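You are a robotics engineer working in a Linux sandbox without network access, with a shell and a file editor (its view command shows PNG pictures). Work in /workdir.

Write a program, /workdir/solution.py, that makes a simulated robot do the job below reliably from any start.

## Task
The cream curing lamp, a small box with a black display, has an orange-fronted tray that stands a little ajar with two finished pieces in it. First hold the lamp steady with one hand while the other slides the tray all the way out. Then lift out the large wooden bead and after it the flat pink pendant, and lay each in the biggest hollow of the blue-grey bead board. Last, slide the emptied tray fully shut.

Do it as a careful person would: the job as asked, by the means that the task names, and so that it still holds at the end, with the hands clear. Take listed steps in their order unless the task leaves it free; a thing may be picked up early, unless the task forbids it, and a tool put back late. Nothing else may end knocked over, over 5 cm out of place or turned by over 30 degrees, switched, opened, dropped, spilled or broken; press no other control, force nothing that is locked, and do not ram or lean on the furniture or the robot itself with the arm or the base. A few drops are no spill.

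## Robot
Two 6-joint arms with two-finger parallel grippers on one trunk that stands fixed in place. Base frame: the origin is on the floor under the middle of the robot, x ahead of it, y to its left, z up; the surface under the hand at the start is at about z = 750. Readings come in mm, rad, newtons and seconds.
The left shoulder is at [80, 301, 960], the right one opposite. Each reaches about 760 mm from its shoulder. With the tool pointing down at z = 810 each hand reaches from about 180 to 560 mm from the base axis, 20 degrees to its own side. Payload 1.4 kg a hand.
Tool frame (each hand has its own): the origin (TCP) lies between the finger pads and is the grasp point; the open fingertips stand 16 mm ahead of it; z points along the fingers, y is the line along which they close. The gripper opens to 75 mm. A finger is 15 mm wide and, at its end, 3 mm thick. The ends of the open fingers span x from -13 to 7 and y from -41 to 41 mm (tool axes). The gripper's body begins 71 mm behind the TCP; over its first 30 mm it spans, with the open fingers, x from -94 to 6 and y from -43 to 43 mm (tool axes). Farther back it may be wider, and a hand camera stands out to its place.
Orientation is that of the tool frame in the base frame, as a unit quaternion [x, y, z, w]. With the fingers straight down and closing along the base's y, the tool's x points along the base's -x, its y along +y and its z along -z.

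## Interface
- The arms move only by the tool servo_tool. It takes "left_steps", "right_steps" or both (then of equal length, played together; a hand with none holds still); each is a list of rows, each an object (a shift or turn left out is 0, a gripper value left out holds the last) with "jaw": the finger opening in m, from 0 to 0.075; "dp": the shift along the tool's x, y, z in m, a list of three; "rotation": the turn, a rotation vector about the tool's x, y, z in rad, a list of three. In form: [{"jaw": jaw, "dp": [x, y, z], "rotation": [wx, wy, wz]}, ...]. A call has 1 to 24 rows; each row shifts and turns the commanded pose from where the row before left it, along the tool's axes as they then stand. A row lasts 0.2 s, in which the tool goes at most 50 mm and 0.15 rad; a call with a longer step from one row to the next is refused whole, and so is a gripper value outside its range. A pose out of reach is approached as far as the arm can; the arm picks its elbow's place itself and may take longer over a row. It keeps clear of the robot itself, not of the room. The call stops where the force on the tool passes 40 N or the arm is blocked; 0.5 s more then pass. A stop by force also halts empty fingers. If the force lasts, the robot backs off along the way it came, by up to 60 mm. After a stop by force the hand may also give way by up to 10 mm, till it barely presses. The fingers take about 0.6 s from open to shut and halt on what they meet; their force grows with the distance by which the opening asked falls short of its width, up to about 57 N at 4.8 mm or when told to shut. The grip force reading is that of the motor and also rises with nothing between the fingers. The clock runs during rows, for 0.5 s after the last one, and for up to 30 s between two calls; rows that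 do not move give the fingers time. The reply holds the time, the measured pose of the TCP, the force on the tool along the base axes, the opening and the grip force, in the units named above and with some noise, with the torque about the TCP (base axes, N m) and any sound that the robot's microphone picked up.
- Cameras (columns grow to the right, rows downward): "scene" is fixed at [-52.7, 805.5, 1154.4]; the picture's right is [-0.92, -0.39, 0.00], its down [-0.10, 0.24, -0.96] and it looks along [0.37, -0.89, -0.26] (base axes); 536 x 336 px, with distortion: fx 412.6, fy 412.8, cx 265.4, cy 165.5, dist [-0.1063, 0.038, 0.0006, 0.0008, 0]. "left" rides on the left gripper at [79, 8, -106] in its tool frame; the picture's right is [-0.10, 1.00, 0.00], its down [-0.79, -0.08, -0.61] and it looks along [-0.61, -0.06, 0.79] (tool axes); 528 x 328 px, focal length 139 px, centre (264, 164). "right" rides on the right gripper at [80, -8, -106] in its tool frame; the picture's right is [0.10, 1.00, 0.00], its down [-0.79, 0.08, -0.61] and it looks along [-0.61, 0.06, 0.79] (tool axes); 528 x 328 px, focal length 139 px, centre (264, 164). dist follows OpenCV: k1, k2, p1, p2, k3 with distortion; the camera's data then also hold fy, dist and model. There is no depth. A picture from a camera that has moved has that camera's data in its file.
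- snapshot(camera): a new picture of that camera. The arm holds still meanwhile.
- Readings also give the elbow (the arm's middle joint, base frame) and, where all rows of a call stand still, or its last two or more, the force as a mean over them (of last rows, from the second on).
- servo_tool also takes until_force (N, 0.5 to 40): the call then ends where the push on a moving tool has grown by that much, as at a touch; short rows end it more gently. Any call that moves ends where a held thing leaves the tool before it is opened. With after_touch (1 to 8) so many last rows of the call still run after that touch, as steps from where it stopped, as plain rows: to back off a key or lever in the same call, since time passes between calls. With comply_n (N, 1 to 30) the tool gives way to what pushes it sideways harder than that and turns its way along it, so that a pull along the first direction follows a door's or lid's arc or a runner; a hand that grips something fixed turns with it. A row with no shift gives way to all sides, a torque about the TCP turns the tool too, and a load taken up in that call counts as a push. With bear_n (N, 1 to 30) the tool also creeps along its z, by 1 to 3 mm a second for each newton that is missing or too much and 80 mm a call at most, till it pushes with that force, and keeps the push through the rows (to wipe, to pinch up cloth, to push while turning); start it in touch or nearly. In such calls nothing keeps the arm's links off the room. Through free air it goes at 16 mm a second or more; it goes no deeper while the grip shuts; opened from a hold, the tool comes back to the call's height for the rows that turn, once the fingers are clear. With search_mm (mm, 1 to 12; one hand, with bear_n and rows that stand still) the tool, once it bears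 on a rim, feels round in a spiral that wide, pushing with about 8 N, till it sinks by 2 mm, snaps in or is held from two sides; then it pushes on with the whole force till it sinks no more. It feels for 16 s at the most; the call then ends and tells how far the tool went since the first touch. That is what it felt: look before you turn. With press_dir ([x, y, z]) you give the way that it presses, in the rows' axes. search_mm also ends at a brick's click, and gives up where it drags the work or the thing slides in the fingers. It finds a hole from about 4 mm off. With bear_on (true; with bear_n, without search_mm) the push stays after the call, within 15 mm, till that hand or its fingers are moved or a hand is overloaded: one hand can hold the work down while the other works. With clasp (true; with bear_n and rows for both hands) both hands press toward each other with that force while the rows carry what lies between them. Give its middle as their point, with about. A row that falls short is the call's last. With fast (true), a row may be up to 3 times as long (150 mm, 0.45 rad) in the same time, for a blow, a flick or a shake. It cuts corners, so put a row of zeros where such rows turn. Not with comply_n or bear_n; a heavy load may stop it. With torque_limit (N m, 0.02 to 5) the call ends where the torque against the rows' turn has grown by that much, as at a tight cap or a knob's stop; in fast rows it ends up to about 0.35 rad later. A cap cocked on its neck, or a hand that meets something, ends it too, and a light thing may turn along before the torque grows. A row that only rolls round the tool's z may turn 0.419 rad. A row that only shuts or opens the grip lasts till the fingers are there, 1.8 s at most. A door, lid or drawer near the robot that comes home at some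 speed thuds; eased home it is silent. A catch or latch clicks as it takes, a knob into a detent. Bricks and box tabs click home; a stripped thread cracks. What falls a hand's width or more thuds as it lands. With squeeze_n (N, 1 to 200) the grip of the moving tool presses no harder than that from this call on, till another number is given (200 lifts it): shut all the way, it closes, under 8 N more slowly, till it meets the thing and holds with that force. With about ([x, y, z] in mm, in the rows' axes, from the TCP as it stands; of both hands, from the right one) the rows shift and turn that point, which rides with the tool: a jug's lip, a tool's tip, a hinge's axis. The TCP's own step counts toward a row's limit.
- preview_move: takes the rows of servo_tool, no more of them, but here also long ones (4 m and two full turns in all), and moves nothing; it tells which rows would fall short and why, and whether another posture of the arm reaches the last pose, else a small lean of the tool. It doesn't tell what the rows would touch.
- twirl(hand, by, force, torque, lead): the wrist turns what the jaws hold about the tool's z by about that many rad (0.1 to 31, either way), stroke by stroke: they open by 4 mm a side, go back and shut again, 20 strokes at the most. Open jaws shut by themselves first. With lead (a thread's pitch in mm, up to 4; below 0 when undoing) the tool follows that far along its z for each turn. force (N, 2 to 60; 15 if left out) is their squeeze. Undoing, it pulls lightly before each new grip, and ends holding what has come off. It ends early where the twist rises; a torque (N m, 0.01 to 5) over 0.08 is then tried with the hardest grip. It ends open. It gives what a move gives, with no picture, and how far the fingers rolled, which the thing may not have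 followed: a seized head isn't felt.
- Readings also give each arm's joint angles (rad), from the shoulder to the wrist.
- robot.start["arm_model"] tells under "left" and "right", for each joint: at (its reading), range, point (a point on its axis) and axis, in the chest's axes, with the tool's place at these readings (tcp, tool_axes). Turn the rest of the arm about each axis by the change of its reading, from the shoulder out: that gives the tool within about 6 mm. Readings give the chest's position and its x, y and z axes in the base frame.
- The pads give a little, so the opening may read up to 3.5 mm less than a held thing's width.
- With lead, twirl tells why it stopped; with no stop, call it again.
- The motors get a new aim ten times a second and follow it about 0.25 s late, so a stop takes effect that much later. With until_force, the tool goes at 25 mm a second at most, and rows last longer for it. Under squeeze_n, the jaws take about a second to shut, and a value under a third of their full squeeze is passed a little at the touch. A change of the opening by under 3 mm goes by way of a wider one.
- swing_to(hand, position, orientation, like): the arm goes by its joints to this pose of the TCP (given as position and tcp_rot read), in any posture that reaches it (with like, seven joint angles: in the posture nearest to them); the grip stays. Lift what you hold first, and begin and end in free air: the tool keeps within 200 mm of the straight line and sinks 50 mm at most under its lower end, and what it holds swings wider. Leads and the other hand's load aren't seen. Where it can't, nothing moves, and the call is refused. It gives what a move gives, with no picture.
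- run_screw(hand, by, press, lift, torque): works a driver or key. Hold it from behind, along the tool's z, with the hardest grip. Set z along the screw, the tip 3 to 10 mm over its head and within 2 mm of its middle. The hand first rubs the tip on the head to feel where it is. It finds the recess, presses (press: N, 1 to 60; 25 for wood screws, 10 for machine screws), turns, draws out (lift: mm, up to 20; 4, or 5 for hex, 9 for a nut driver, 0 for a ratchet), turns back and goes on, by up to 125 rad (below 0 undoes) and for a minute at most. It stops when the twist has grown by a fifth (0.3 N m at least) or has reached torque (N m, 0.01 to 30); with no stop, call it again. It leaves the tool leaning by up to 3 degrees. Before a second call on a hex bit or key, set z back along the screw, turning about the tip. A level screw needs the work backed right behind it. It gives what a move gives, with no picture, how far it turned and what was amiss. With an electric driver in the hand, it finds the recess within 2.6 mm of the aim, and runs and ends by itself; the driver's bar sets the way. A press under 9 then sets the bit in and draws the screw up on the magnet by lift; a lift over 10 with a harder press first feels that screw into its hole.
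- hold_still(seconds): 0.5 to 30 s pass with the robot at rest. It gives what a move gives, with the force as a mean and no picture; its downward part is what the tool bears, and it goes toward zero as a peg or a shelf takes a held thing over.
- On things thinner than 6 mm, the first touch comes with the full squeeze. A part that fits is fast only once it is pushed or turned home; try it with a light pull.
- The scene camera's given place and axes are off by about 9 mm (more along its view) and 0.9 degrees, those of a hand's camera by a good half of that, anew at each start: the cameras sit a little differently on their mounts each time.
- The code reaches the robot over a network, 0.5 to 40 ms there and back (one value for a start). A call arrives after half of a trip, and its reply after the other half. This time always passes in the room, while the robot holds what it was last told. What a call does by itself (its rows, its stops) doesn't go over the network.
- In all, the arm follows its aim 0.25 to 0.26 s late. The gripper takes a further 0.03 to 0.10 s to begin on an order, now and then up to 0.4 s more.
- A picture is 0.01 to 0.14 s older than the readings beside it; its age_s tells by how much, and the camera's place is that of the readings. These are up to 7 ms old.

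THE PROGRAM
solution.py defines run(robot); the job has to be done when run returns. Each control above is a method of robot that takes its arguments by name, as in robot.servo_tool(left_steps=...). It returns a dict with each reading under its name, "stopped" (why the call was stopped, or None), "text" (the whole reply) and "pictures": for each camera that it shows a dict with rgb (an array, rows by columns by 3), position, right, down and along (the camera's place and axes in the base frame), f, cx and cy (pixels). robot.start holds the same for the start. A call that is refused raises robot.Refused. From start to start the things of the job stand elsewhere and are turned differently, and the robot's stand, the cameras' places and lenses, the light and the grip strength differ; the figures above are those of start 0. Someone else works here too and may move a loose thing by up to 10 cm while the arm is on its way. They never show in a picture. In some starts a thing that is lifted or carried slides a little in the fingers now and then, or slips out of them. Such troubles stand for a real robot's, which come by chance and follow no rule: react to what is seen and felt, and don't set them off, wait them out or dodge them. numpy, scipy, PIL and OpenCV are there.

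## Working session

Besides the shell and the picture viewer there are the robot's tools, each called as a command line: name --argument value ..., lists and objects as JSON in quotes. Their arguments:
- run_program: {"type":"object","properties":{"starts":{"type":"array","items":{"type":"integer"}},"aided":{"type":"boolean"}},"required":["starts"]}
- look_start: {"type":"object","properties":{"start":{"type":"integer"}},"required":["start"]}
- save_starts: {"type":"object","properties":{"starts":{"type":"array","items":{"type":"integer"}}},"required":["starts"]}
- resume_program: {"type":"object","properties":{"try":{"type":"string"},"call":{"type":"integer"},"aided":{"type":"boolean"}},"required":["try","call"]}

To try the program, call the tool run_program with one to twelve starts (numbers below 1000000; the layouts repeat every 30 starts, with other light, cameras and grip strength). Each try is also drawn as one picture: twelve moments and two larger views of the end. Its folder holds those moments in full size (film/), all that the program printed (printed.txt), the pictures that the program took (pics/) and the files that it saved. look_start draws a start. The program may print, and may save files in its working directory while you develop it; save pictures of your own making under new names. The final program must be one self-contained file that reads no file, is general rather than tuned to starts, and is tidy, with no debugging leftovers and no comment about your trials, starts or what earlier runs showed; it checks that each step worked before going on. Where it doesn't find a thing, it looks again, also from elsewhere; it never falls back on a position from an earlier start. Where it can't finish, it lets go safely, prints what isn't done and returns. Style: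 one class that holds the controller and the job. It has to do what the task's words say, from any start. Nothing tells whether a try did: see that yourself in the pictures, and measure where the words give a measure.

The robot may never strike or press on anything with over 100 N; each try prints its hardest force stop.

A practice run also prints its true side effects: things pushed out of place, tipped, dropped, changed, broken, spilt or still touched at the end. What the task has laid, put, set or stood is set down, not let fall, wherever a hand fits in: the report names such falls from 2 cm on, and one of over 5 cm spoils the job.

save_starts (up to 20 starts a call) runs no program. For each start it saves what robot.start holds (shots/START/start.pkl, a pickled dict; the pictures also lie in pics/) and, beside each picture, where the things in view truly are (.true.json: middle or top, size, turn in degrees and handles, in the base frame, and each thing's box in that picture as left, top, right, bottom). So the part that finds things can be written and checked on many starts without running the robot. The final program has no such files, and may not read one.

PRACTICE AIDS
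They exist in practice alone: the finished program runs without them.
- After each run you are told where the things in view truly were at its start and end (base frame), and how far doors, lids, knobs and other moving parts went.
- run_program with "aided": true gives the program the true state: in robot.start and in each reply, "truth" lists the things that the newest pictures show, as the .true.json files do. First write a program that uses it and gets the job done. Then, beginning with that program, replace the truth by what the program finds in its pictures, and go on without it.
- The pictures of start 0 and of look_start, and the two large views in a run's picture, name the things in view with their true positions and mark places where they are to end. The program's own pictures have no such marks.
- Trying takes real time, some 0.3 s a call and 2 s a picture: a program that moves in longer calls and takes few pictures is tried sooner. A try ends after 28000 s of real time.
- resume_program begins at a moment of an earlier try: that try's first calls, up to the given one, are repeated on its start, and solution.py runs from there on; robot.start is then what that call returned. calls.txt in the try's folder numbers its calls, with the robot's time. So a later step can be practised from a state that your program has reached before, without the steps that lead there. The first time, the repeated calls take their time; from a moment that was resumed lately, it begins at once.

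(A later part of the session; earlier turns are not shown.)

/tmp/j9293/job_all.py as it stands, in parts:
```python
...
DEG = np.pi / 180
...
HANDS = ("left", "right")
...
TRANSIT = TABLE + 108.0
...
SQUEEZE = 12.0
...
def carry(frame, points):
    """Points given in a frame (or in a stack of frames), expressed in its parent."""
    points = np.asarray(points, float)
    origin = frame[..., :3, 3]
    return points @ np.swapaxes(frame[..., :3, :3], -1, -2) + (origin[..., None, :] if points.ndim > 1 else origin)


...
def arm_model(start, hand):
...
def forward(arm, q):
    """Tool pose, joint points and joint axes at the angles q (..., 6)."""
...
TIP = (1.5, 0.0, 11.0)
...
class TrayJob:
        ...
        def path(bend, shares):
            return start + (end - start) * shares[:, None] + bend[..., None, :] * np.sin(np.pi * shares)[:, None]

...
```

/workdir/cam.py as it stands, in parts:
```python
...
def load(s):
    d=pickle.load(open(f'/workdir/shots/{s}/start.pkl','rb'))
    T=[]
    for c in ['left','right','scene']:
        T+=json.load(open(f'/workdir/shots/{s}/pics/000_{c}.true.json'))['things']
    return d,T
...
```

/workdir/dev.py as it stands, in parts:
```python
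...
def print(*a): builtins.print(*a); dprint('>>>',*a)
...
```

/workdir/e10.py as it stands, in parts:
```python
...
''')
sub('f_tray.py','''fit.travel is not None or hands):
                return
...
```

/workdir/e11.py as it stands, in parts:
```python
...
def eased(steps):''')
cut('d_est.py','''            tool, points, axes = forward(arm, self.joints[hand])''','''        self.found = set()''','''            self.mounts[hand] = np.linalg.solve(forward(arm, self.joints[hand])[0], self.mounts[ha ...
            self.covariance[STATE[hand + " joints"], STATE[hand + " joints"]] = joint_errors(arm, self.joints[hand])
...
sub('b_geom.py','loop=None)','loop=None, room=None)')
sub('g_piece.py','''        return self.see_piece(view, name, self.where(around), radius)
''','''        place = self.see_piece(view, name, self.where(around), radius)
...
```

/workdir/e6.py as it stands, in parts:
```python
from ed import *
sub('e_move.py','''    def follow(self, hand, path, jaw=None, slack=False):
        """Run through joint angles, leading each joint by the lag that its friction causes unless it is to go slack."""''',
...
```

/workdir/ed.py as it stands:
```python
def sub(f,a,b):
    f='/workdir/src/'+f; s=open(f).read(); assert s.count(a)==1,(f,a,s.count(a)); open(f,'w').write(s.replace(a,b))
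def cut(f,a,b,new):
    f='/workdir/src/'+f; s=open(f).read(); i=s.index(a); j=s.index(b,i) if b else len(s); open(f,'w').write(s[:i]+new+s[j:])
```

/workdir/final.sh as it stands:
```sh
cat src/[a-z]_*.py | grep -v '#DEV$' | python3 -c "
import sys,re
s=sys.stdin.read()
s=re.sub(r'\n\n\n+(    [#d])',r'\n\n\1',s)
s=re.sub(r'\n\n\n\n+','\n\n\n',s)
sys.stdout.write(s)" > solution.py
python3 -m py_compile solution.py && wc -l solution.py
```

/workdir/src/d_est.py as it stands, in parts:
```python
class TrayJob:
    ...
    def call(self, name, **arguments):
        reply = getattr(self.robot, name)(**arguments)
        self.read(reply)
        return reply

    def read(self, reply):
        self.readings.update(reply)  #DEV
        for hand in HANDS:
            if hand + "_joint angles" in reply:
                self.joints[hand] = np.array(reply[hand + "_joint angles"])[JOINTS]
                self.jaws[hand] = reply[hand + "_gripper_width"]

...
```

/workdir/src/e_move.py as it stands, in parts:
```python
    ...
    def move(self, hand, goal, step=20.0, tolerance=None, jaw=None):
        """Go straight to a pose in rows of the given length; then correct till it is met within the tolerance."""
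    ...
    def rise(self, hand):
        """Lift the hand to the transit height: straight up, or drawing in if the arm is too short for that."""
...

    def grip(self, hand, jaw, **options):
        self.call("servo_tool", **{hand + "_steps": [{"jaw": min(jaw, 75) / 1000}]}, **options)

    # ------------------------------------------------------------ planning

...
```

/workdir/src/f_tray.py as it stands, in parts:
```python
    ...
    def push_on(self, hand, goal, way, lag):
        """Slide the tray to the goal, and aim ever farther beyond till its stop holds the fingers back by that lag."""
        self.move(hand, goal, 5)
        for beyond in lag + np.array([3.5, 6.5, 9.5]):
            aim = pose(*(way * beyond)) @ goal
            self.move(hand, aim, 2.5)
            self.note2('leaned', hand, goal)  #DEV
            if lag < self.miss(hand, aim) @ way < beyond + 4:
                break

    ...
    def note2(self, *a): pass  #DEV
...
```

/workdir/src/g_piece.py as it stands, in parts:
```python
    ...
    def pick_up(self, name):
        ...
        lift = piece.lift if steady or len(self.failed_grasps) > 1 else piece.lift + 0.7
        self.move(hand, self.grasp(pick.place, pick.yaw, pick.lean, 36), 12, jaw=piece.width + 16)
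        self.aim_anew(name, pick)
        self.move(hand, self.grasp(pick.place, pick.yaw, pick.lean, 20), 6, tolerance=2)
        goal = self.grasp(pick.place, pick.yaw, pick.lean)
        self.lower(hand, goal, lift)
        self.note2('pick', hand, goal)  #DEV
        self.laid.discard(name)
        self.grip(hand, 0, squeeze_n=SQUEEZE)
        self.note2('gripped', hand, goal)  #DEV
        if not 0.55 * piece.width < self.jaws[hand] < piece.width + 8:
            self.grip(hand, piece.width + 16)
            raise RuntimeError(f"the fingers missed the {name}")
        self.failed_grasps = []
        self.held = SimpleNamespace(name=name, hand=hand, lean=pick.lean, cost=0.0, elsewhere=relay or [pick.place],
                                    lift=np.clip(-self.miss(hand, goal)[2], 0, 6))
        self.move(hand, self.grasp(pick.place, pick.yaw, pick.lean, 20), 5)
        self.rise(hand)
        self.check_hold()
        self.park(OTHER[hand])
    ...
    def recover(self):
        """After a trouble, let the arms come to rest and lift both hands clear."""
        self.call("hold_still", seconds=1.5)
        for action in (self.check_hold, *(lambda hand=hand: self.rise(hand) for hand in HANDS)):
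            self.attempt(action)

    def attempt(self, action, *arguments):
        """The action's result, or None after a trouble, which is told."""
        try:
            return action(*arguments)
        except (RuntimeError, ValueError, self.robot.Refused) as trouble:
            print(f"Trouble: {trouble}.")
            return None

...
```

```bash
cd /workdir && tail -22 runs/037_start300/dev.txt | cut -c1-250; diff <(cut -d' ' -f1-4 runs/036_start300/calls.txt | head -190) <(cut -d' ' -f1-4 runs/037_start300/calls.txt) | head -20; cat runs/036_start300/pics/217_left.json
```

```text
[223 t275] lower right miss(lamp axes) [ 1.  -3.4 -4.2] F [-3.6  6.8 -1. ] slant 22.9 w 25.7
[225 t276] lay right miss(lamp axes) [ 2.6 -3.9 -6.1] F [ 2.6 -4.2  0.8] slant 22.9 w 25.7
[232 t284] see right lamp -- 0.00/0/0.00/d0g trav None 95.0
[233 t284] see right board OK 0.87/71/0.56/d1
[234 t284] piece right bead big hollow [-18.7  43.8   4. ] loop None err [14.5 20.7 -6.2] 1 ['0.39 -0.10 1.17 1.00 0.00 0.17 0.22', '0.24 -0.10 0.31 0.69 0.00 0.18 0.30', '0.18 -0.10 0.38 0.78 0.00 0.16 0.21']
[235 t284] piece right pendant big hollow [18.1 49.5  4. ] loop 110.0 err [13.2 18.8 -1.1] 1 ['0.25 -0.10 1.07 1.00 0.02 0.19 0.02']
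[239 t292] see left lamp OK 0.98/86/0.90/d4 trav 95.0 95.0
[240 t292] shut plan 1.3 left [-42.5  44.4  -3.1  -0.2  -0.3  -0.2   0.2]
[240 t292] shut plan 21.6 right [41.6 43.9 -2.8  0.3 -0.2  0.1  0.2]
[242 t295] see left lamp OK 0.96/84/0.86/d7 trav None 95.0
[246 t304] front left miss(lamp axes) [ 0.6 -0.2 -1.6] F [-0.3  0.5  1.9] slant 21.1 w 0.7
[250 t312] leaned left miss(lamp axes) [-0.2 -0.1  1.2] F [-0.6 -2.4  1. ] slant 17.8 w 0.7
[255 t319] see left lamp OK 0.95/84/0.90/d5 trav 0.1 -0.0
[260 t330] see right lamp -- 0.00/0/0.00/d0g trav None -0.0
[261 t330] see right board OK 0.88/67/0.58/d6
[262 t330] piece right pendant big hollow [15.1 47.9  4. ] loop 100.0 err [12.5 23.3 -1. ] 1 ['0.28 -0.10 1.18 1.00 0.03 0.20 0.01']
[263 t330] piece right bead big hollow [-19.6  42.8   4. ] loop None err [13.8 23.  -6.2] 1 ['0.39 -0.10 1.17 1.00 0.00 0.16 0.19', '0.07 -0.10 0.34 0.94 0.00 0.15 0.21', '0.00 -0.10 0.23 0.75 0.00 0.18 0.34']
[268 t339] see right lamp -- 0.88/3/0.00/d0 trav None -0.0
[269 t339] see right board OK 0.80/80/0.56/d7
[270 t339] piece right bead big hollow [-18.7  42.1   4. ] loop None err [12.6 22.5 -6.2] 1 ['0.44 -0.10 1.17 1.00 0.00 0.19 0.35', '0.26 -0.10 0.47 0.97 0.00 0.16 0.21']
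[271 t339] piece right pendant big hollow [16.  46.6  4. ] loop 100.0 err [10.8 23.  -1.1] 1 ['0.29 -0.10 1.19 1.00 0.04 0.21 0.01']
>>> The job is done.
1,38c1,38
< 1 2.7 s swing_to
< 2 4.8 s servo_tool
< 3 5.6 s swing_to
< 4 8.1 s servo_tool
< 5 10.1 s hold_still
< 6 10.1 s snapshot
< 7 15.9 s servo_tool
< 8 17.6 s servo_tool
< 9 19.6 s hold_still
< 10 19.6 s snapshot
< 11 24.8 s servo_tool
< 12 26.8 s hold_still
< 13 26.8 s snapshot
< 14 32.4 s servo_tool
< 15 33.3 s servo_tool
< 16 36.8 s servo_tool
< 17 36.9 s snapshot
< 18 38.2 s servo_tool
< 19 38.3 s snapshot
{"position": [214.9, 217.9, 995.4], "right": [-0.9217, 0.3433, -0.1809], "down": [0.2066, 0.8287, 0.5203], "along": [0.3285, 0.4422, -0.8346], "f": 139.4, "cx": 264.0, "cy": 164.0, "age_s": 0.035}
```

```bash
cd /workdir && cat > solution.py <<'EOF'
def run(robot):
    print(robot.start["text"][:900])
    m = robot.start.get("arm_model")
    print(m and m["left"]["range"])
EOF
```

```text
(no output)
```

resume_program --try "036_start300" --call 190

```text
start 300: the program ran to its end; ended at 342 s after 0 calls; force stops 0; side effects: none; picture: runs/038_start300/film.png
truly, at the start (base frame, mm): uv resin lamp middle [414.0, 198.0, 790.0], turned -105.0 degrees; uv lamp tray middle [374.0, 209.0, 768.0], slid to 20.0 (shut 0.0, open 95.0); large wooden bead middle [379.0, 230.0, 771.0], turned -106.0 degrees; near bead board big well top [577.0, -124.0, 754.0], turned -109.0 degrees; resin pendant middle [375.0, 193.0, 766.0], turned -106.0 degrees; uv lamp start key middle [375.0, 167.0, 829.0], slid to -0.0 (shut 0.0, open 2.0); uv resin lamp plug middle [488.0, 317.0, 771.0], turned -94.0 degrees; uv resin lamp cord middle [481.0, 290.0, 763.0]; white triangle scoop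 middle [526.0, -6.0, 770.0], turned 97.0 degrees; resin pendant middle [563.0, 354.0, 752.0], turned -60.0 degrees; resin pendant middle [573.0, 389.0, 752.0], turned -85.0 degrees; metal bangle middle [575.0, 260.0, 753.0], turned -90.0 degrees; near bead board middle [535.0, -109.0, 757.0], turned -109.0 degrees; clear elastic spool middle [485.0, -196.0, 770.0], turned -110.0 degrees
truly, at the end (base frame, mm): uv resin lamp middle [414.0, 198.0, 790.0], turned -105.0 degrees; uv lamp tray middle [305.0, 228.0, 768.0], slid to 90.9 (shut 0.0, open 95.0); large wooden bead middle [580.0, -107.0, 761.0], turned -160.0 degrees; near bead board big well top [577.0, -124.0, 754.0], turned -109.0 degrees; resin pendant middle [567.0, -157.0, 756.0], turned 162.0 degrees; uv lamp start key middle [375.0, 167.0, 829.0], slid to -0.0 (shut 0.0, open 2.0); uv resin lamp cord middle [481.0, 290.0, 763.0]; uv resin lamp plug middle [488.0, 317.0, 771.0], turned -94.0 degrees; resin pendant middle [563.0, 354.0, 752.0], turned -60.0 degrees; metal bangle middle [575.0, 260.0, 753.0], turned -90.0 degrees; resin pendant middle [573.0, 389.0, 752.0], turned -85.0 degrees; lid middle [555.0, -475.0, 815.0], turned -90.0 degrees; white triangle scoop middle [526.0, -6.0, 770.0], turned 97.0 degrees; lid middle [555.0, -550.0, 815.0], turned -90.0 degrees; jar of blue pony beads middle [555.0, -475.0, 784.0], turned -90.0 degrees; jar of lilac round beads middle [555.0, -550.0, 784.0], turned -90.0 degrees
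truly, parts that move: uv lamp tray slides from 0 (shut) to 95 (open) mm: 20 at the start, 20 to 95 on the way, 90.9 at the end; uv lamp start key slides from 0 (shut) to 2 (open) mm: -0 at the start, -0 to -0 on the way, -0 at the end; dial turns from 0 (shut) to 355 (open) degrees: 0 at the start, 0 to 0 on the way, 0 at the end; hair claw jaw turns from 0 (shut) to 38 (open) degrees: -0 at the start, -0 to -0 on the way, -0 at the end; cleaner start key slides from 0 (shut) to 2 (open) mm: -0 at the start, -0 to -0 on the way, -0 at the end; cleaner lid turns from 0 (shut) to 102 (open) degrees: -0 at the start, -0 to -0 on the way, -0 at the end
time_s: 342.2
left_position: [256.6, 276.5, 850.7]
left_tcp_rot: [-0.601, 0.792, -0.102, 0.001]
left_contact_force: [-0.3, -0.1, 1.3]
left_torque: [-0.02, 0.01, 0.0]
left_gripper_width: 0.0
left_grasp_force: 41.4
left_joint angles: [-0.236, -0.166, 0.0, 2.557, 0.665, 1.384, 1.07]
left_elbow: [37.1, 294.1, 1219.9]
right_position: [230.0, -415.3, 986.0]
right_tcp_rot: [0.32, 0.947, -0.005, 0.038]
right_contact_force: [1.6, -0.8, -0.1]
right_torque: [0.01, -0.05, -0.03]
right_gripper_width: 74.6
right_grasp_force: 0.1
right_joint angles: [-0.614, -0.155, 0.0, 1.936, 1.286, 1.559, 0.038]
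right_elbow: [43.0, -288.3, 1221.0]
left joints allow a turn about the tool's z of: [3.491, -0.873]
chest position: [0.0, 0.0, 960.0]
chest axes: [[1.0, 0.0, 0.0], [0.0, 1.0, 0.0], [0.0, 0.0, 1.0]]
[[-2.58309, 3.01942], [-1.53589, 2.05949], [0.0, 0.0], [0.03491, 3.05433], [-1.53589, 1.53589], [0.03491, 3.10669], [-2.05949, 2.05949]]
```

resume_program --try "036_start300" --call 191

```text
start 300: the program ran to its end; ended at 344 s after 0 calls; force stops 0; side effects: none; picture: runs/039_start300/film.png
truly, at the start (base frame, mm): uv resin lamp middle [414.0, 198.0, 790.0], turned -105.0 degrees; uv lamp tray middle [374.0, 209.0, 768.0], slid to 20.0 (shut 0.0, open 95.0); large wooden bead middle [379.0, 230.0, 771.0], turned -106.0 degrees; near bead board big well top [577.0, -124.0, 754.0], turned -109.0 degrees; resin pendant middle [375.0, 193.0, 766.0], turned -106.0 degrees; uv lamp start key middle [375.0, 167.0, 829.0], slid to -0.0 (shut 0.0, open 2.0); uv resin lamp plug middle [488.0, 317.0, 771.0], turned -94.0 degrees; uv resin lamp cord middle [481.0, 290.0, 763.0]; white triangle scoop middle [526.0, -6.0, 770.0], turned 97.0 degrees; resin pendant middle [563.0, 354.0, 752.0], turned -60.0 degrees; resin pendant middle [573.0, 389.0, 752.0], turned -85.0 degrees; metal bangle middle [575.0, 260.0, 753.0], turned -90.0 degrees; near bead board middle [535.0, -109.0, 757.0], turned -109.0 degrees; clear elastic spool middle [485.0, -196.0, 770.0], turned -110.0 degrees
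truly, at the end (base frame, mm): uv resin lamp middle [414.0, 198.0, 790.0], turned -105.0 degrees; uv lamp tray middle [305.0, 228.0, 768.0], slid to 90.9 (shut 0.0, open 95.0); large wooden bead middle [580.0, -107.0, 761.0], turned -160.0 degrees; near bead board big well top [577.0, -124.0, 754.0], turned -109.0 degrees; resin pendant middle [567.0, -157.0, 756.0], turned 162.0 degrees; uv lamp start key middle [375.0, 167.0, 829.0], slid to -0.0 (shut 0.0, open 2.0); uv resin lamp cord middle [481.0, 290.0, 763.0]; uv resin lamp plug middle [488.0, 317.0, 771.0], turned -94.0 degrees; resin pendant middle [563.0, 354.0, 752.0], turned -60.0 degrees; metal bangle middle [575.0, 260.0, 753.0], turned -90.0 degrees; resin pendant middle [573.0, 389.0, 752.0], turned -85.0 degrees; lid middle [555.0, -475.0, 815.0], turned -90.0 degrees; white triangle scoop middle [526.0, -6.0, 770.0], turned 97.0 degrees; lid middle [555.0, -550.0, 815.0], turned -90.0 degrees; jar of blue pony beads middle [555.0, -475.0, 784.0], turned -90.0 degrees; jar of lilac round beads middle [555.0, -550.0, 784.0], turned -90.0 degrees
truly, parts that move: uv lamp tray slides from 0 (shut) to 95 (open) mm: 20 at the start, 20 to 90.9 on the way, 90.9 at the end; uv lamp start key slides from 0 (shut) to 2 (open) mm: -0 at the start, -0 to -0 on the way, -0 at the end
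time_s: 344.4
left_position: [257.0, 276.1, 815.2]
left_tcp_rot: [-0.601, 0.793, -0.101, 0.0]
left_contact_force: [-1.4, 0.4, 2.2]
left_torque: [-0.05, 0.03, -0.01]
left_gripper_width: 0.0
left_grasp_force: 41.4
left_joint angles: [-0.232, -0.042, 0.0, 2.632, 0.469, 1.384, 1.072]
left_elbow: [69.1, 302.1, 1223.9]
right_position: [229.9, -415.2, 986.0]
right_tcp_rot: [0.32, 0.947, -0.005, 0.038]
right_contact_force: [1.5, -0.8, -0.1]
right_torque: [0.01, -0.05, -0.03]
right_gripper_width: 74.6
right_grasp_force: 0.1
right_joint angles: [-0.614, -0.155, 0.0, 1.936, 1.286, 1.559, 0.038]
right_elbow: [43.0, -288.3, 1221.0]
left joints allow a turn about the tool's z of: [3.491, -0.873]
chest position: [0.0, 0.0, 960.0]
chest axes: [[1.0, 0.0, 0.0], [0.0, 1.0, 0.0], [0.0, 0.0, 1.0]]
[[-2.58309, 3.01942], [-1.53589, 2.05949], [0.0, 0.0], [0.03491, 3.05433], [-1.53589, 1.53589], [0.03491, 3.10669], [-2.05949, 2.05949]]
```

```bash
cd /workdir && cat > t58.py <<'EOF'
from offline import *
for run in sorted(os.listdir('runs')):
    if run[:3] not in sys.argv[1:]: continue
    if not os.path.exists(f'runs/{run}/moves.pkl'): continue
    log=pickle.load(open(f'runs/{run}/log.pkl','rb')); M=pickle.load(open(f'runs/{run}/moves.pkl','rb'))
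    arms={h:arm_model(log[0][2],h) for h in HANDS}
    for h in HANDS:
        E=[]
        for m in M:
            if m['hand']!=h: continue
            a=carry(forward(arms[h],m['q'])[0],TIP); b=carry(forward(arms[h],m['path'][-1])[0],TIP)
            if b[2]>TRANSIT-25: E.append((m['i'],a-b))
        n=np.array([np.linalg.norm(e) for _,e in E])
        print(run,h,len(n),'median %.1f'%np.median(n),' '.join('%d:%.0f'%(i,x) for (i,_),x in zip(E,n) if x>5))
    odd=set()
    for i,(n,k,r) in enumerate(log):
        if 'text' in r:
            for l in r['text'].split('\n'):
                if not l.startswith(('left_','right_','chest','time','truth','left joints','right joints')) and l.strip(): odd.add((l[:110]))
    print('    ',list(odd)[:6])
EOF
python3 t58.py 033 035 037 | cut -c1-400
```

```text
033_start14 left 32 median 2.2 91:7 182:5 229:5 245:6
033_start14 right 25 median 2.4 14:9 113:6 206:21 207:9 262:9
     ['taken', 'heard: thud']
033_start16 left 29 median 1.7 67:6 94:5 117:7 189:6
033_start16 right 23 median 1.9 
     ['taken']
033_start17 left 20 median 2.3 
033_start17 right 28 median 2.1 68:6 174:7 214:5
     ['taken', 'heard: thud']
033_start2 left 16 median 1.3 
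033_start2 right 26 median 1.8 49:5
     ['taken', 'heard: thud']
033_start21 left 20 median 2.5 99:6 230:5
033_start21 right 29 median 2.2 197:12 198:7 250:7
     ['taken', 'heard: thud']
033_start27 left 16 median 1.5 
033_start27 right 27 median 1.6 
     ['taken', 'heard: thud']
035_start151 left 27 median 2.0 
035_start151 right 34 median 1.6 213:6 232:6 253:5
     ['taken', 'heard: thud']
035_start153 left 28 median 1.8 240:9
035_start153 right 24 median 2.3 34:11 80:8 191:7
     ['taken']
035_start154 left 15 median 1.6 
035_start154 right 23 median 2.0 
     ['taken']
035_start156 left 17 median 1.8 
035_start156 right 25 median 1.9 
     ['taken', 'heard: thud']
035_start157 left 34 median 1.5 
035_start157 right 40 median 2.3 58:6 258:8
     ['taken']
035_start158 left 25 median 1.6 152:5
035_start158 right 21 median 1.6 
     ['taken', 'heard: thud']
035_start159 left 15 median 1.6 
035_start159 right 26 median 1.8 
     ['taken', 'heard: thud']
035_start162 left 28 median 1.8 
035_start162 right 37 median 1.7 
     ['taken', 'heard: thud']
035_start165 left 22 median 1.8 
035_start165 right 26 median 2.1 32:5
     ['taken']
035_start168 left 27 median 1.9 137:8 138:6 139:6
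035_start168 right 20 median 3.2 10:6 119:6 215:5
     ['taken']
035_start173 left 15 median 1.8 
035_start173 right 26 median 2.2 34:11
     ['taken', 'heard: thud']
035_start177 left 16 median 1.8 
035_start177 right 24 median 2.3 
     ['taken', 'heard: thud']
037_start300 left 28 median 1.8 
037_start300 right 22 median 2.3 130:6
     ['taken']
```

```bash
cd /workdir && cat > t59.py <<'EOF'
from offline import *
run,h,a,b=sys.argv[1],sys.argv[2],int(sys.argv[3]),int(sys.argv[4])
log=pickle.load(open(f'runs/{run}/log.pkl','rb')); M=pickle.load(open(f'runs/{run}/moves.pkl','rb'))
arm=arm_model(log[0][2],h)
np.set_printoptions(precision=2)
for m in M:
    if m['hand']==h and a<=m['i']<=b:
        t=lambda q: carry(forward(arm,q)[0],TIP)
        print(m['i'],len(m['path']),'goal',t(m['path'][-1]).round(),'err',(t(m['q'])-t(m['path'][-1])).round(1),'dq',((m['q']-m['path'][-1])/DEG),'c-q',(m['c']-m['q'])/DEG,'s',m['s'].round(1),'q',m['q'],np.array(log[m['i']][2][h+'_contact_force']))
EOF
python3 t59.py 035_start168 left 110 150; grep -B6 -A3 "does not settle" runs/035_start165/dev.txt | cut -c1-150; grep -h -B1 -A1 "thud" runs/035*/dev.txt | head -20;  python3 - <<'EOF'
import pickle,glob
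for f in sorted(glob.glob('/workdir/runs/035*/log.pkl')):
    log=pickle.load(open(f,'rb'))
    for i,(n,k,r) in enumerate(log):
        if 'thud' in r.get('text',''):
            nxt=[(j,kk['tag']) for j,(nn,kk,rr) in enumerate(log) if nn=='note' and abs(j-i)<4]
            print(f[-20:],i,nxt)
EOF
```

```text
111 25 goal [257. 417. 983.] err [ 0.2  4.  -0.7] dq [-0.61  0.06  0.11 -0.6   0.07 -0.8 ] c-q [ 0.41 -0.46 -0.01  0.85 -0.06  0.59] s [-1.  -1.   1.   1.  -0.2 -1. ] q [-0.56 -0.16  1.9   1.21  1.55 -0.02] [3.1 0.9 2. ]
132 20 goal [595. 127. 877.] err [-1.1  1.1 -1.1] dq [-0.05 -1.02  2.22 -1.48  0.23  0.48] c-q [ 0.26  1.79 -2.84  1.31 -0.46 -0.11] s [ 1.  1. -1. -1. -1.  1.] q [ 0.2   0.96  0.85  0.86  1.23 -0.01] [-6.9  1.3 -0.7]
137 3 goal [595. 129. 853.] err [-2.2  1.5 -7. ] dq [-0.11  0.14  1.19 -0.75 -0.02 -0.02] c-q [ 0.1   0.57 -1.18  0.71  0.37 -0.29] s [-0.2  1.   1.  -1.   1.  -1. ] q [ 0.2   0.99  0.92  0.79  1.22 -0.02] [ 1.2 -0.3  0.2]
138 1 goal [595. 129. 853.] err [-1.8 -0.6 -6. ] dq [ 0.18  0.02  1.19 -0.92  0.26 -0.02] c-q [ 0.12  0.04 -2.    1.21  0.1  -0.19] s [ 1.   0.3 -1.   1.   1.  -0.7] q [ 0.21  0.98  0.92  0.78  1.23 -0.02] [12.3 -1.7  0.1]
139 1 goal [595. 129. 853.] err [-1.2  1.5 -5.8] dq [-0.11  0.02  1.19 -0.92  0.04 -0.02] c-q [-0.13 -0.07 -2.18  1.31 -0.36 -0.1 ] s [-1.   0.2 -1.   1.  -1.  -0.4] q [ 0.2   0.98  0.92  0.78  1.22 -0.02] [ 3.4 -0.9 -1.9]
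140 1 goal [595. 129. 853.] err [-0.4 -0.6 -1.4] dq [ 0.06 -0.03  0.39 -0.35 -0.02 -0.02] c-q [ 0.17 -0.13 -1.38  0.73 -0.34 -0.  ] s [ 1.   0.  -1.   1.  -1.  -0.1] q [ 0.2   0.98  0.9   0.79  1.22 -0.02] [-2.6  0.6 -1.9]
141 7 goal [595. 129. 831.] err [-1.3 -0.   7.2] dq [-0.23 -0.71 -0.11  0.78 -0.82  0.1 ] c-q [ 0.16  1.38  0.12 -0.9   0.59 -0.03] s [-0.2  1.   1.  -1.  -0.6  0.2] q [ 0.2   0.99  0.95  0.74  1.21 -0.02] [ 6.6 -0.4  6.5]
[135 t172] see right lamp OK 0.85/68/0.95/d4 trav 97.4 94.6
[136 t172] piece right pendant tray [  14.1 -118.    14. ] loop 90.0 err [-5.3  9.9  0.8] 1 ['0.30 -0.01 0.96 1.00 0.00 0.24 0.01']
[137 t172] steady left 191.6 [ 8.6 12.7 94.7] 0.4
[139 t174] see right lamp OK 0.85/68/0.96/d2 trav 97.6 94.6
[143 t178] see right lamp OK 0.79/63/0.95/d3 trav 96.5 94.6
[144 t178] piece right pendant tray [  13.8 -121.    14. ] loop 30.0 err [-4.9 12.9  1.1] 1 ['0.30 -0.01 0.90 1.00 0.09 0.23 0.03']
>>> Trouble: the right hand does not settle at its goal.
[158 t198] see right lamp OK 0.92/81/0.87/d9 trav 94.6 94.6
[159 t198] see right board -- 0.30/3/0.00/d6
[160 t198] piece right bead -- []
035_start151/log.pkl 309 [(306, 'front'), (310, 'leaned')]
035_start156/log.pkl 193 [(190, 'front'), (194, 'leaned')]
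035_start158/log.pkl 212 [(209, 'front'), (213, 'leaned')]
035_start159/log.pkl 187 [(184, 'front'), (188, 'leaned')]
035_start162/log.pkl 342 [(339, 'front'), (343, 'leaned')]
035_start173/log.pkl 199 [(196, 'front'), (200, 'leaned')]
035_start177/log.pkl 189 [(186, 'front'), (190, 'leaned')]
```

```bash
cd /workdir && python3 t59.py 035_start165 right 110 175 | cut -c1-260; python3 t59.py 035_start156 right 186 200 | cut -c1-200;  python3 t59.py 035_start156 left 186 200 | cut -c1-200; python3 t59.py 037_start300 left 236 255 | cut -c1-260
```

```text
110 5 goal [ 427. -193.  770.] err [-0.2 -0.4 -0.4] dq [ 0.07  0.22 -0.29  0.37  0.32  0.24] c-q [-0.    0.69  0.56 -0.69  0.08  0.05] s [ 0.8  1.   1.  -1.   1.   1. ] q [ 0.28  0.55  1.97  0.32  1.56 -0.05] [-1.7 -1.1  1.2]
111 5 goal [ 427. -193.  764.] err [-1.  -1.5 -0.3] dq [-0.1   0.09 -0.13  0.45  0.15 -0.05] c-q [-0.11  0.6   0.54 -0.83 -0.48 -0.29] s [-0.6  1.   1.  -1.  -1.  -1. ] q [ 0.28  0.56  1.98  0.3   1.56 -0.05] [-1.  0.  1.]
113 1 goal [ 426. -194.  763.] err [-0.3  0.7  0.2] dq [ 0.11  0.   -0.06  0.11  0.    0.  ] c-q [-0.16  0.24  0.14 -0.27 -0.19 -0.12] s [-0.2  0.4  0.4 -0.4 -0.4 -0.4] q [ 0.28  0.56  1.98  0.3   1.56 -0.05] [-5.2 -1.  -1.2]
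116 5 goal [ 427. -193.  782.] err [ 0.3 -0.5 -0.6] dq [-0.1   0.31 -0.4   0.38 -0.08 -0.17] c-q [-0.09 -0.88  0.02 -0.28 -0.33 -0.19] s [-0.4 -1.  -1.   1.  -1.  -1. ] q [ 0.28  0.52  1.96  0.36  1.55 -0.06] [-1.3 -0.2 -3. ]
117 9 goal [ 427. -194.  861.] err [-0.5 -0.3 -0.6] dq [ 0.   -0.11  0.32 -0.27  0.   -0.17] c-q [-0.09 -0.63 -0.59  0.4  -0.33 -0.02] s [-0.4 -1.  -1.   1.  -1.  -1. ] q [ 0.28  0.36  1.83  0.64  1.55 -0.06] [-1.1  0.3 -2.5]
118 13 goal [ 473. -200.  862.] err [0.6 0.2 2.1] dq [ 0.08 -0.35  0.08 -0.1   0.12 -0.15] c-q [-0.28  0.97 -0.58  0.33  0.09  0.43] s [-1.  1. -1.  1.  1.  1.] q [0.2  0.81 1.1  1.2  1.56 0.27] [-6.  -0.1 -0.9]
124 17 goal [ 251. -421.  982.] err [ 0.7 -0.6  1.9] dq [-0.07  0.37 -0.73  0.51 -0.16 -0.48] c-q [-0.13 -0.76  0.83 -0.23 -0.17  0.26] s [-1. -1.  1.  1. -1. -1.] q [-0.57 -0.15  1.89  1.24  1.55 -0.07] [ 3.2 -0.9  1.4]
133 25 goal [282. 171. 862.] err [ 1.2 -0.4  2.6] dq [-0.15 -0.42  0.23 -0.1   0.1   0.56] c-q [ 0.35  1.14 -0.81 -0.14  0.19 -0.2 ] s [ 1.  1. -1. -1.  1.  1.] q [ 1.13  0.94  0.87  1.02  1.55 -0.05] [-1.4 -5.7 -1.2]
141 6 goal [284. 175. 812.] err [-2.7 -0.9 -2.4] dq [ 0.21  0.    0.49 -0.13 -0.04  0.03] c-q [-0.05  0.93 -0.3  -0.11 -0.03 -0.4 ] s [ 1.   1.   1.  -1.  -0.1 -1. ] q [ 1.13  1.    0.98  0.86  1.55 -0.06] [-2.5 -6.4  1.1]
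146 3 goal [285. 178. 796.] err [2.3 0.9 2. ] dq [-0.11 -0.29  0.17 -0.4   0.26  0.17] c-q [-0.19  1.1  -0.94  0.38  0.    0.16] s [-1.  1. -1. -1.  1.  1.] q [ 1.13  1.02  0.97  0.82  1.56 -0.05] [-1.9 -3.5 -0.1]
147 1 goal [285. 178. 796.] err [-1.4  1.4  0.7] dq [ 0.18 -0.01 -0.12 -0.   -0.09 -0.11] c-q [ 0.03  1.1  -0.81  0.3  -0.29 -0.18] s [ 1.  1. -1.  1. -1. -1.] q [ 1.13  1.03  0.97  0.83  1.55 -0.06] [-4.2 -9.5 -0.2]
148 1 goal [285. 178. 796.] err [-1.3 -2.4 -3.2] dq [ 0.01  0.11  0.45 -0.    0.03  0.29] c-q [-0.29  0.99 -0.7   0.3   0.04 -0.06] s [-1.   1.   0.3  1.   0.4  0.8] q [ 1.13  1.03  0.98  0.83  1.55 -0.05] [2.5 7.6 0.7]
149 1 goal [285. 178. 796.] err [ 0.3 -2.5 -4.1] dq [-0.11  0.11  0.68 -0.4   0.03 -0.34] c-q [-0.18  0.41 -1.51  0.71 -0.1  -0.04] s [-1.   0.4 -1.   1.  -0.1 -1. ] q [ 1.13  1.03  0.98  0.82  1.55 -0.06] [-0.9 -1.5 -0.9]
150 2 goal [285. 178. 796.] err [-1.3  1.2  2.8] dq [ 0.12 -0.01 -0.64  0.63 -0.14  0.17] c-q [ 0.09 -0.04 -0.31 -0.23 -0.07  0.18] s [ 1.  -0.2 -1.   1.  -0.6  1. ] q [ 1.13  1.03  0.96  0.84  1.55 -0.05] [ 1.   1.1 -0.6]
151 1 goal [285. 178. 796.] err [-0.4 -5.8 -6.4] dq [-0.11 -0.01  1.37 -0.4   0.26 -0.34] c-q [-0.15 -0.   -1.07  0.11  0.04  0.06] s [-1.  -0.1  1.  -1.   1.  -1. ] q [ 1.13  1.03  0.99  0.82  1.56 -0.06] [-2.2 -5.1 -1.3]
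154 8 goal [285. 171. 862.] err [ 0.7 -0.3 -4. ] dq [-0.06  0.17  0.58 -0.63 -0.   -0.23] c-q [ 0.06 -0.76 -1.09  0.83  0.    0.23] s [ 0.  -0.8 -1.   1.   0.   0. ] q [ 1.13  0.99  0.8   1.06  1.56 -0.07] [-0.4 -0.6 -2.6]
156 20 goal [229. 178. 861.] err [ 0.1 -1.3  0.6] dq [-0.08 -0.21  0.22  0.15 -0.1  -0.12] c-q [ 0.3  -0.63 -0.17  0.15  0.35 -0.13] s [ 1. -1.  1.  1.  1. -1.] q [ 1.36  0.93  0.93  1.25  1.68 -1.81] [ 2.9 11.1  0.3]
163 15 goal [282. 174. 862.] err [ 1.4  0.5 -0.2] dq [-0.01  0.21 -0.34  0.01  0.28 -0.09] c-q [-0.22  0.63 -0.35 -0.24 -0.5   0.34] s [-1.  1. -1. -1. -1.  1.] q [ 1.12  0.98  0.79  1.09  1.41 -0.57] [-4.4 -6.4 -1.8]
171 6 goal [285. 175. 812.] err [1.5 0.7 2.6] dq [-0.19 -0.2  -0.16 -0.   -0.22  0.04] c-q [-0.18  0.71  0.44 -0.3  -0.2  -0.33] s [-1.  1.  1. -1. -1. -1.] q [ 1.11  1.01  0.93  0.92  1.4  -0.58] [1.5 6.3 1.1]
188 4 goal [391.  -5. 829.] err [1.3 0.5 0.6] dq [-0.02  0.32 -0.71  0.47 -0.01 -0.23] c-q [ 0.06  0.32  0.8  -0.54  0.35 -0.09] s [-0.5  1.   1.  -1.   1.  -1. ] q [0.57 0.69 1.49 0.77 1.37 0.83] [0.
189 6 goal [391.  -5. 793.] err [ 1.3 -0.1  1.3] dq [-0.02 -0.02 -0.35  0.28  0.16 -0.17] c-q [ 0.16  0.39  0.75 -0.6   0.19  0.5 ] s [-0.  1.  1. -1.  1.  1.] q [0.57 0.75 1.54 0.66 1.38 0.83] [-0.5 
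192 29 goal [400. 103. 794.] err [-0.5 -2.1 -0.5] dq [-0.13  0.2  -0.38  0.76 -0.04 -0.39] c-q [ 0.4   0.43 -0.18 -0.63 -0.04  0.77] s [ 1.   1.  -1.   1.  -0.2  1. ] q [0.73 0.99 1.11 0.78 1.38 0.99]
193 5 goal [400. 109. 794.] err [-0.9 -5.1 -0.5] dq [-0.25  0.04 -0.2   1.22  0.19 -0.56] c-q [ 0.64  0.42 -0.06 -1.22  0.07  1.04] s [ 1.  1. -1.  1.  1.  1.] q [0.74 1.01 1.07 0.81 1.38 1.  ] [-4.9 
195 4 goal [398.  89. 794.] err [0.7 1.4 0.1] dq [ 0.12  0.38 -0.79  0.42  0.18  0.01] c-q [-0.23 -1.22  1.07 -0.7  -0.51 -0.15] s [-1. -1.  1. -1. -1. -1.] q [0.72 0.95 1.19 0.74 1.37 0.98] [ 7.7  6.
196 8 goal [399.  90. 863.] err [ 0.4 -1.  -0.9] dq [-0.11 -0.19  0.56 -0.43  0.    0.  ] c-q [-0.11 -0.9  -1.03  0.58 -0.5  -0.15] s [-1. -1. -1.  1. -1. -1.] q [0.71 0.87 1.06 0.95 1.37 0.98] [-0.3 
197 23 goal [ 253. -421.  981.] err [ 2.1 -1.2 -0.1] dq [-0.04  0.16 -0.12 -0.42 -0.13 -0.15] c-q [-0.16 -0.57  0.21  0.69  0.31 -0.1 ] s [-1. -1.  1.  1.  1. -1.] q [-0.58 -0.15  1.91  1.21  1.53 -0.
198 18 goal [422. 124. 918.] err [-0.9  0.8 -0.4] dq [-0.07 -0.18  0.39 -0.07  0.    0.14] c-q [ 0.27  0.78 -0.86  0.26 -0.3   0.11] s [ 1.  1. -1.  1. -1.  1.] q [0.38 0.68 1.12 1.35 1.56 0.67] [-8.7
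238 10 goal [322. 296. 926.] err [ 0.4  1.1 -0.1] dq [-0.19  0.27 -0.27  0.19  0.04  0.05] c-q [ 0.39  0.18  0.02 -0.47 -0.37  0.2 ] s [ 1.  1. -1. -1. -1.  1.] q [-0.18  0.2   1.82  1.23  1.46  0.68] [-4.1  0.  -1.2]
241 9 goal [255. 287. 861.] err [1.4 1.4 1.6] dq [-0.02  0.28 -0.79  0.65  0.21 -0.23] c-q [-0.14 -0.68  0.9  -0.9  -0.48  0.49] s [-1. -1.  1. -1. -1.  1.] q [-0.42  0.06  2.34  0.93  1.24  0.84] [ 2.3  0.9 -0.6]
245 4 goal [255. 288. 832.] err [0.7 0.6 0.9] dq [ 0.01 -0.01 -0.32  0.3   0.07 -0.19] c-q [-0.01  0.45  0.55 -0.62  0.11 -0.17] s [-1.   1.   1.  -1.   0.6 -1. ] q [-0.42  0.14  2.4   0.78  1.24  0.84] [-0.4 -0.8  1.6]
246 7 goal [255. 288. 795.] err [0.3 0.5 1.6] dq [-0.04 -0.26 -0.25  0.54  0.07 -0.07] c-q [ 0.03  0.68  0.49 -0.84 -0.24  0.36] s [-1.   1.   1.  -1.  -0.6  1. ] q [-0.42  0.26  2.45  0.61  1.24  0.84] [0.6 0.2 1.9]
249 28 goal [360. 257. 797.] err [-3.6  1.1 -0.5] dq [-0.34  0.15 -0.21  1.17 -0.07 -0.32] c-q [ 0.57  0.4  -0.08 -1.43  0.29  0.6 ] s [ 1.  1. -1. -1.  1.  1.] q [-0.16  0.27  2.37  0.32  1.3   1.18] [-2.5  0.8  1. ]
250 5 goal [366. 256. 797.] err [-5.7  1.4 -1.3] dq [-0.32  0.02  0.06  1.32  0.18 -0.2 ] c-q [ 0.71  0.39 -0.21 -1.7   0.11  0.68] s [ 1.  1. -1. -1.  1.  1.] q [-0.15  0.28  2.35  0.33  1.31  1.19] [-2.2  1.1  1. ]
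252 4 goal [347. 261. 797.] err [0.9 1.  1.3] dq [-0.18 -0.09 -0.32  0.46 -0.01 -0.03] c-q [ 0.07 -0.41  0.49 -0.83 -0.31 -0.11] s [-1. -1.  1. -1. -1. -1.] q [-0.18  0.23  2.42  0.3   1.3   1.16] [ 3.1  0.6 -1.1]
253 8 goal [347. 262. 863.] err [-0.3  0.5  0. ] dq [-0.11  0.11 -0.16  0.28  0.   -0.11] c-q [ 0.11 -0.55 -0.11 -0.11 -0.31  0.  ] s [-1. -1. -1.  1. -1. -1.] q [-0.18  0.04  2.3   0.61  1.3   1.16] [ 0.3 -1.  -2.7]
254 16 goal [421. 219. 906.] err [0.3 1.2 1.1] dq [-0.31 -0.23  0.1  -0.06 -0.23  0.03] c-q [ 0.54  0.78 -0.52  0.24  0.47 -0.25] s [ 1.  1. -1.  1.  1. -1.] q [0.14 0.53 1.4  1.2  1.54 0.55] [-5.5  0.4 -1.8]
```

```bash
cd /workdir && sed -n 78,156p runs/036_start300/calls.txt | awk '{printf "%s:%s:%s  ", $1,$2,$4} END {print ""}'; grep -c swing runs/036_start30*/calls.txt; python3 - <<'EOF'
from offline import *
log=pickle.load(open('runs/037_start300/log.pkl','rb'))
arm=arm_model(log[0][2],'left')
print(forward(arm,np.array([-0.236,-0.166,2.557,0.665,1.384,1.07]))[0][:3,3])
import glob
for f in sorted(glob.glob('runs/0[23]*/log.pkl')):
    for i,(n,k,r) in enumerate(pickle.load(open(f,'rb'))):
        if r.get('stopped') or 'reach' in r.get('text',''):
            print(f[5:-8],i,n,r.get('stopped'),[l[:200] for l in r['text'].split('\n') if not l.startswith(('left_','right_','chest','time','truth','left joints','right joints'))][:2])
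EOF
```

```text
78:151.9:snapshot  79:154.0:servo_tool  80:156.0:hold_still  81:156.0:snapshot  82:157.5:servo_tool  83:158.8:servo_tool  84:160.3:servo_tool  85:161.1:servo_tool  86:162.0:servo_tool  87:163.3:servo_tool  88:165.7:servo_tool  89:171.2:servo_tool  90:172.1:servo_tool  91:174.1:hold_still  92:174.1:snapshot  93:179.8:servo_tool  94:183.1:servo_tool  95:186.0:servo_tool  96:186.0:snapshot  97:189.5:servo_tool  98:195.0:servo_tool  99:196.3:servo_tool  100:198.4:hold_still  101:198.4:snapshot  102:203.2:servo_tool  103:203.2:snapshot  104:204.5:servo_tool  105:205.7:servo_tool  106:208.0:servo_tool  107:210.0:hold_still  108:210.1:snapshot  109:212.4:servo_tool  110:214.5:hold_still  111:214.5:snapshot  112:216.6:servo_tool  113:218.1:servo_tool  114:218.9:servo_tool  115:219.6:servo_tool  116:221.1:servo_tool  117:223.1:servo_tool  118:223.8:servo_tool  119:225.7:servo_tool  120:227.2:servo_tool  121:229.3:servo_tool  122:231.3:hold_still  123:233.5:servo_tool  124:239.3:servo_tool  125:240.4:servo_tool  126:243.1:servo_tool  127:243.2:snapshot  128:247.2:servo_tool  129:252.6:servo_tool  130:253.7:servo_tool  131:255.7:hold_still  132:255.8:snapshot  133:260.7:servo_tool  134:260.8:snapshot  135:262.1:servo_tool  136:263.6:servo_tool  137:264.6:servo_tool  138:265.3:servo_tool  139:266.0:servo_tool  140:266.8:servo_tool  141:267.5:servo_tool  142:269.8:servo_tool  143:271.9:hold_still  144:271.9:snapshot  145:274.1:servo_tool  146:276.1:hold_still  147:276.1:snapshot  148:277.6:servo_tool  149:278.8:servo_tool  150:279.5:servo_tool  151:281.0:servo_tool  152:283.0:servo_tool  153:283.9:servo_tool  154:285.1:servo_tool  155:285.8:servo_tool  156:287.7:servo_tool  
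runs/036_start300/calls.txt:2
runs/036_start301/calls.txt:2
runs/036_start302/calls.txt:2
runs/036_start303/calls.txt:2
runs/036_start304/calls.txt:2
runs/036_start305/calls.txt:2
runs/036_start306/calls.txt:2
runs/036_start307/calls.txt:2
runs/036_start308/calls.txt:2
runs/036_start309/calls.txt:2
[257.  276.5 850.9]
029_start28 138 servo_tool None ['left hand out of reach, approached as far as the arm can: row 5 (row 5: the arm would meet the other arm; short by 3.0 mm and 0.0 rad)']
029_start28 157 servo_tool None ['right hand out of reach, approached as far as the arm can: row 7 (row 7: the arm would meet the other arm; short by 5.0 mm and 0.0 rad)']
029_start28 160 servo_tool None ['left hand out of reach, approached as far as the arm can: row 10 (row 10: the arm would meet the other arm; short by 15.0 mm and 0.035 rad)']
034_start100 152 servo_tool stopped in row 8 (right hand): the held thing left the tool; the commanded pose is now the measured one ['heard: thud', 'stopped in row 8 (right hand): the held thing left the tool; the commanded pose is now the measured one']
```

resume_program --try "036_start300" --call 119

```text
start 300: the program ran to its end; ended at 226 s after 0 calls; force stops 0; side effects: uv lamp is still touched; picture: runs/040_start300/film.png
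truly, at the start (base frame, mm): uv resin lamp middle [414.0, 198.0, 790.0], turned -105.0 degrees; uv lamp tray middle [374.0, 209.0, 768.0], slid to 20.0 (shut 0.0, open 95.0); large wooden bead middle [379.0, 230.0, 771.0], turned -106.0 degrees; near bead board big well top [577.0, -124.0, 754.0], turned -109.0 degrees; resin pendant middle [375.0, 193.0, 766.0], turned -106.0 degrees; uv lamp start key middle [375.0, 167.0, 829.0], slid to -0.0 (shut 0.0, open 2.0); uv resin lamp plug middle [488.0, 317.0, 771.0], turned -94.0 degrees; uv resin lamp cord middle [481.0, 290.0, 763.0]; white triangle scoop middle [526.0, -6.0, 770.0], turned 97.0 degrees; resin pendant middle [563.0, 354.0, 752.0], turned -60.0 degrees; resin pendant middle [573.0, 389.0, 752.0], turned -85.0 degrees; metal bangle middle [575.0, 260.0, 753.0], turned -90.0 degrees; near bead board middle [535.0, -109.0, 757.0], turned -109.0 degrees; clear elastic spool middle [485.0, -196.0, 770.0], turned -110.0 degrees
truly, at the end (base frame, mm): uv resin lamp middle [414.0, 198.0, 790.0], turned -105.0 degrees; uv lamp tray middle [302.0, 229.0, 768.0], slid to 94.1 (shut 0.0, open 95.0); large wooden bead middle [580.0, -107.0, 761.0], turned -160.0 degrees; near bead board big well top [577.0, -124.0, 754.0], turned -109.0 degrees; resin pendant middle [290.0, 188.0, 766.0], turned -160.0 degrees; uv lamp start key middle [375.0, 167.0, 829.0], slid to -0.0 (shut 0.0, open 2.0); uv resin lamp cord middle [481.0, 290.0, 763.0]; uv resin lamp plug middle [488.0, 317.0, 771.0], turned -94.0 degrees; metal bangle middle [575.0, 260.0, 753.0], turned -90.0 degrees; resin pendant middle [563.0, 354.0, 752.0], turned -60.0 degrees; resin pendant middle [573.0, 389.0, 752.0], turned -85.0 degrees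; white triangle scoop middle [526.0, -6.0, 770.0], turned 97.0 degrees; cleaner start key middle [725.0, 258.0, 801.0], slid to -0.0 (shut 0.0, open 2.0); near bead board middle [535.0, -109.0, 757.0], turned -109.0 degrees; ultrasonic cleaner middle [791.0, 300.0, 802.0], turned -90.0 degrees; cleaner lid middle [809.0, 300.0, 858.0], turned to -0.0 degrees (shut 0.0, open 102.0)
truly, parts that move: uv lamp tray slides from 0 (shut) to 95 (open) mm: 20 at the start, 20 to 95 on the way, 94.1 at the end; uv lamp start key slides from 0 (shut) to 2 (open) mm: -0 at the start, -0 to -0 on the way, -0 at the end; dial turns from 0 (shut) to 355 (open) degrees: 0 at the start, 0 to 0 on the way, 0 at the end; hair claw jaw turns from 0 (shut) to 38 (open) degrees: -0 at the start, -0 to -0 on the way, -0 at the end; cleaner start key slides from 0 (shut) to 2 (open) mm: -0 at the start, -0 to -0 on the way, -0 at the end; cleaner lid turns from 0 (shut) to 102 (open) degrees: -0 at the start, -0 to -0 on the way, -0 at the end
time_s: 225.7
left_position: [455.1, 226.6, 847.4]
left_tcp_rot: [-0.596, 0.796, -0.072, -0.078]
left_contact_force: [-0.5, 0.3, 0.6]
left_mean force: [1.79, 1.18, 5.46]
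left_torque: [0.07, 0.05, 0.03]
left_gripper_width: 0.0
left_grasp_force: 39.7
left_joint angles: [-0.005, 0.661, 0.0, 1.529, 0.99, 1.363, 1.276]
left_elbow: [241.9, 301.1, 1168.1]
right_position: [305.0, 196.5, 773.4]
right_tcp_rot: [-0.566, 0.796, 0.136, 0.167]
right_contact_force: [4.4, 7.7, -2.1]
right_mean force: [-1.35, -2.69, 0.35]
right_torque: [-0.06, 0.0, 0.06]
right_gripper_width: 20.2
right_grasp_force: 0.0
right_joint angles: [1.096, 1.082, 0.0, 1.026, 0.607, 1.484, -0.122]
right_elbow: [176.1, -74.9, 1084.0]
right joints allow a turn about the tool's z of: [2.269, -1.92]
chest position: [0.0, 0.0, 960.0]
chest axes: [[1.0, 0.0, 0.0], [0.0, 1.0, 0.0], [0.0, 0.0, 1.0]]
stopped in row 1 (right hand): the held 
[[-2.58309, 3.01942], [-1.53589, 2.05949], [0.0, 0.0], [0.03491, 3.05433], [-1.53589, 1.53589], [0.03491, 3.10669], [-2.05949, 2.05949]]
```

```bash
cd /workdir && python3 - <<'EOF'
from ed import sub
sub('d_est.py','''        self.read(reply)
        return reply
''','''        self.read(reply)
        if reply.get("stopped"):
            # A stop sets the commanded poses of both hands anew.
            self.command = dict.fromkeys(HANDS)
        return reply
''')
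sub('e_move.py','''    def grip(self, hand, jaw, **options):
        self.call("servo_tool", **{hand + "_steps": [{"jaw": min(jaw, 75) / 1000}]}, **options)
''','''    def grip(self, hand, jaw, **options):
        """Open or shut the fingers; false if that was cut short."""
        return not self.call("servo_tool", **{hand + "_steps": [{"jaw": min(jaw, 75) / 1000}]}, **options)["stopped"]
''')
sub('g_piece.py','''        self.grip(hand, 0, squeeze_n=SQUEEZE)
        self.note2('gripped', hand, goal)  #DEV
        if not 0.55 * piece.width < self.jaws[hand] < piece.width + 8:
''','''        shut = self.grip(hand, 0, squeeze_n=SQUEEZE)
        self.note2('gripped', hand, goal)  #DEV
        if not (shut and 0.55 * piece.width < self.jaws[hand] < piece.width + 8):
''')
sub('g_piece.py','''        """After a trouble, let the arms come to rest and lift both hands clear."""
        self.call("hold_still", seconds=1.5)
        for action in (self.check_hold, *(lambda hand=hand: self.rise(hand) for hand in HANDS)):
            self.attempt(action)
''','''        """After a trouble, let the arms come to rest, lift both hands clear and take command of them afresh."""
        self.call("hold_still", seconds=1.5)
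        self.attempt(self.check_hold)
        for hand in HANDS:
            self.attempt(self.rise, hand)
        self.command = dict.fromkeys(HANDS)
''')
sub('f_tray.py','self.move(hand, aim, 2.5)','self.move(hand, aim, 1.3)')
EOF
grep -n "swing_to" -A3 runs/035_start151/calls.txt | head; python3 - <<'EOF'
from offline import *
import glob
for f in sorted(glob.glob('runs/0[23]*/log.pkl')):
    log=pickle.load(open(f,'rb')); last={}
    for i,(n,k,r) in enumerate(log):
        if n=='swing_to' and i>14:
            h=k['hand']; print(f[5:-8],i,h,np.array(r[h+'_position']),np.array(r[h+'_position'])-last[h],r['stopped'])
        for h in HANDS:
            if h+'_position' in r: last[h]=np.array(r[h+'_position'])
EOF
```

```text
1:1 3.2 s swing_to
2-2 6.6 s servo_tool
3:3 7.3 s swing_to
4-4 9.8 s servo_tool
5-5 11.8 s hold_still
6-6 11.8 s snapshot
029_start28 158 left [602.3  86.4 850.9] [0.2 0.2 0.4] None
029_start28 162 right [414.4 131.5 870.7] [-0.8  1.1 -0.9] None
029_start28 166 left [556.8 224.9 927.4] [-0.4 -0.6 -0.9] None
034_start100 90 right [ 401.2 -152.8  882.8] [-0.2 -0.4 -0.1] None
034_start100 154 right [ 505.6 -279.8  885.9] [ 0.  -0.3  0.1] None
034_start100 235 right [ 355.8 -289.2  874. ] [ 0.1  0.2 -0.2] None
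034_start101 96 right [410.3 -12.1 873.7] [ 0.7 -0.1  0.9] None
034_start101 190 right [497.2 -51.3 873.1] [0.2 0.2 1.1] None
034_start104 114 right [ 583.8 -126.4  863.1] [0.1 0.2 0.1] None
034_start104 214 right [487.    9.2 865.5] [-0.2  0.   0.1] None
034_start106 116 right [503.5  43.7 880.3] [0. 0. 0.] None
034_start106 289 right [ 478.  -186.4  876.7] [-0.1  0.5  0.3] None
034_start109 114 right [458.9  67.6 883.2] [-0.8  0.2 -0.3] None
034_start109 337 left [467.3  92.9 842.9] [0.2 1.  2.9] None
034_start120 112 right [537.4  -1.4 859.8] [-0.2  0.2 -0.3] None
034_start120 239 right [ 583.3 -148.4  785.2] [ 2.2 -0.8  0.8] None
034_start120 551 right [497.   35.9 858.1] [-0.2 -0.3  0.1] None
035_start165 153 right [282.8 170.2 800.6] [-1.1 -0.8 -0.6] None
```

```bash
cd /workdir && rm -rf src_bak7 && cp -r src src_bak7 && sh final.sh && grep -c DEV solution.py; grep -n "A stop sets" solution.py
```

```text
1622 solution.py
0
628:            # A stop sets the commanded poses of both hands anew.
```

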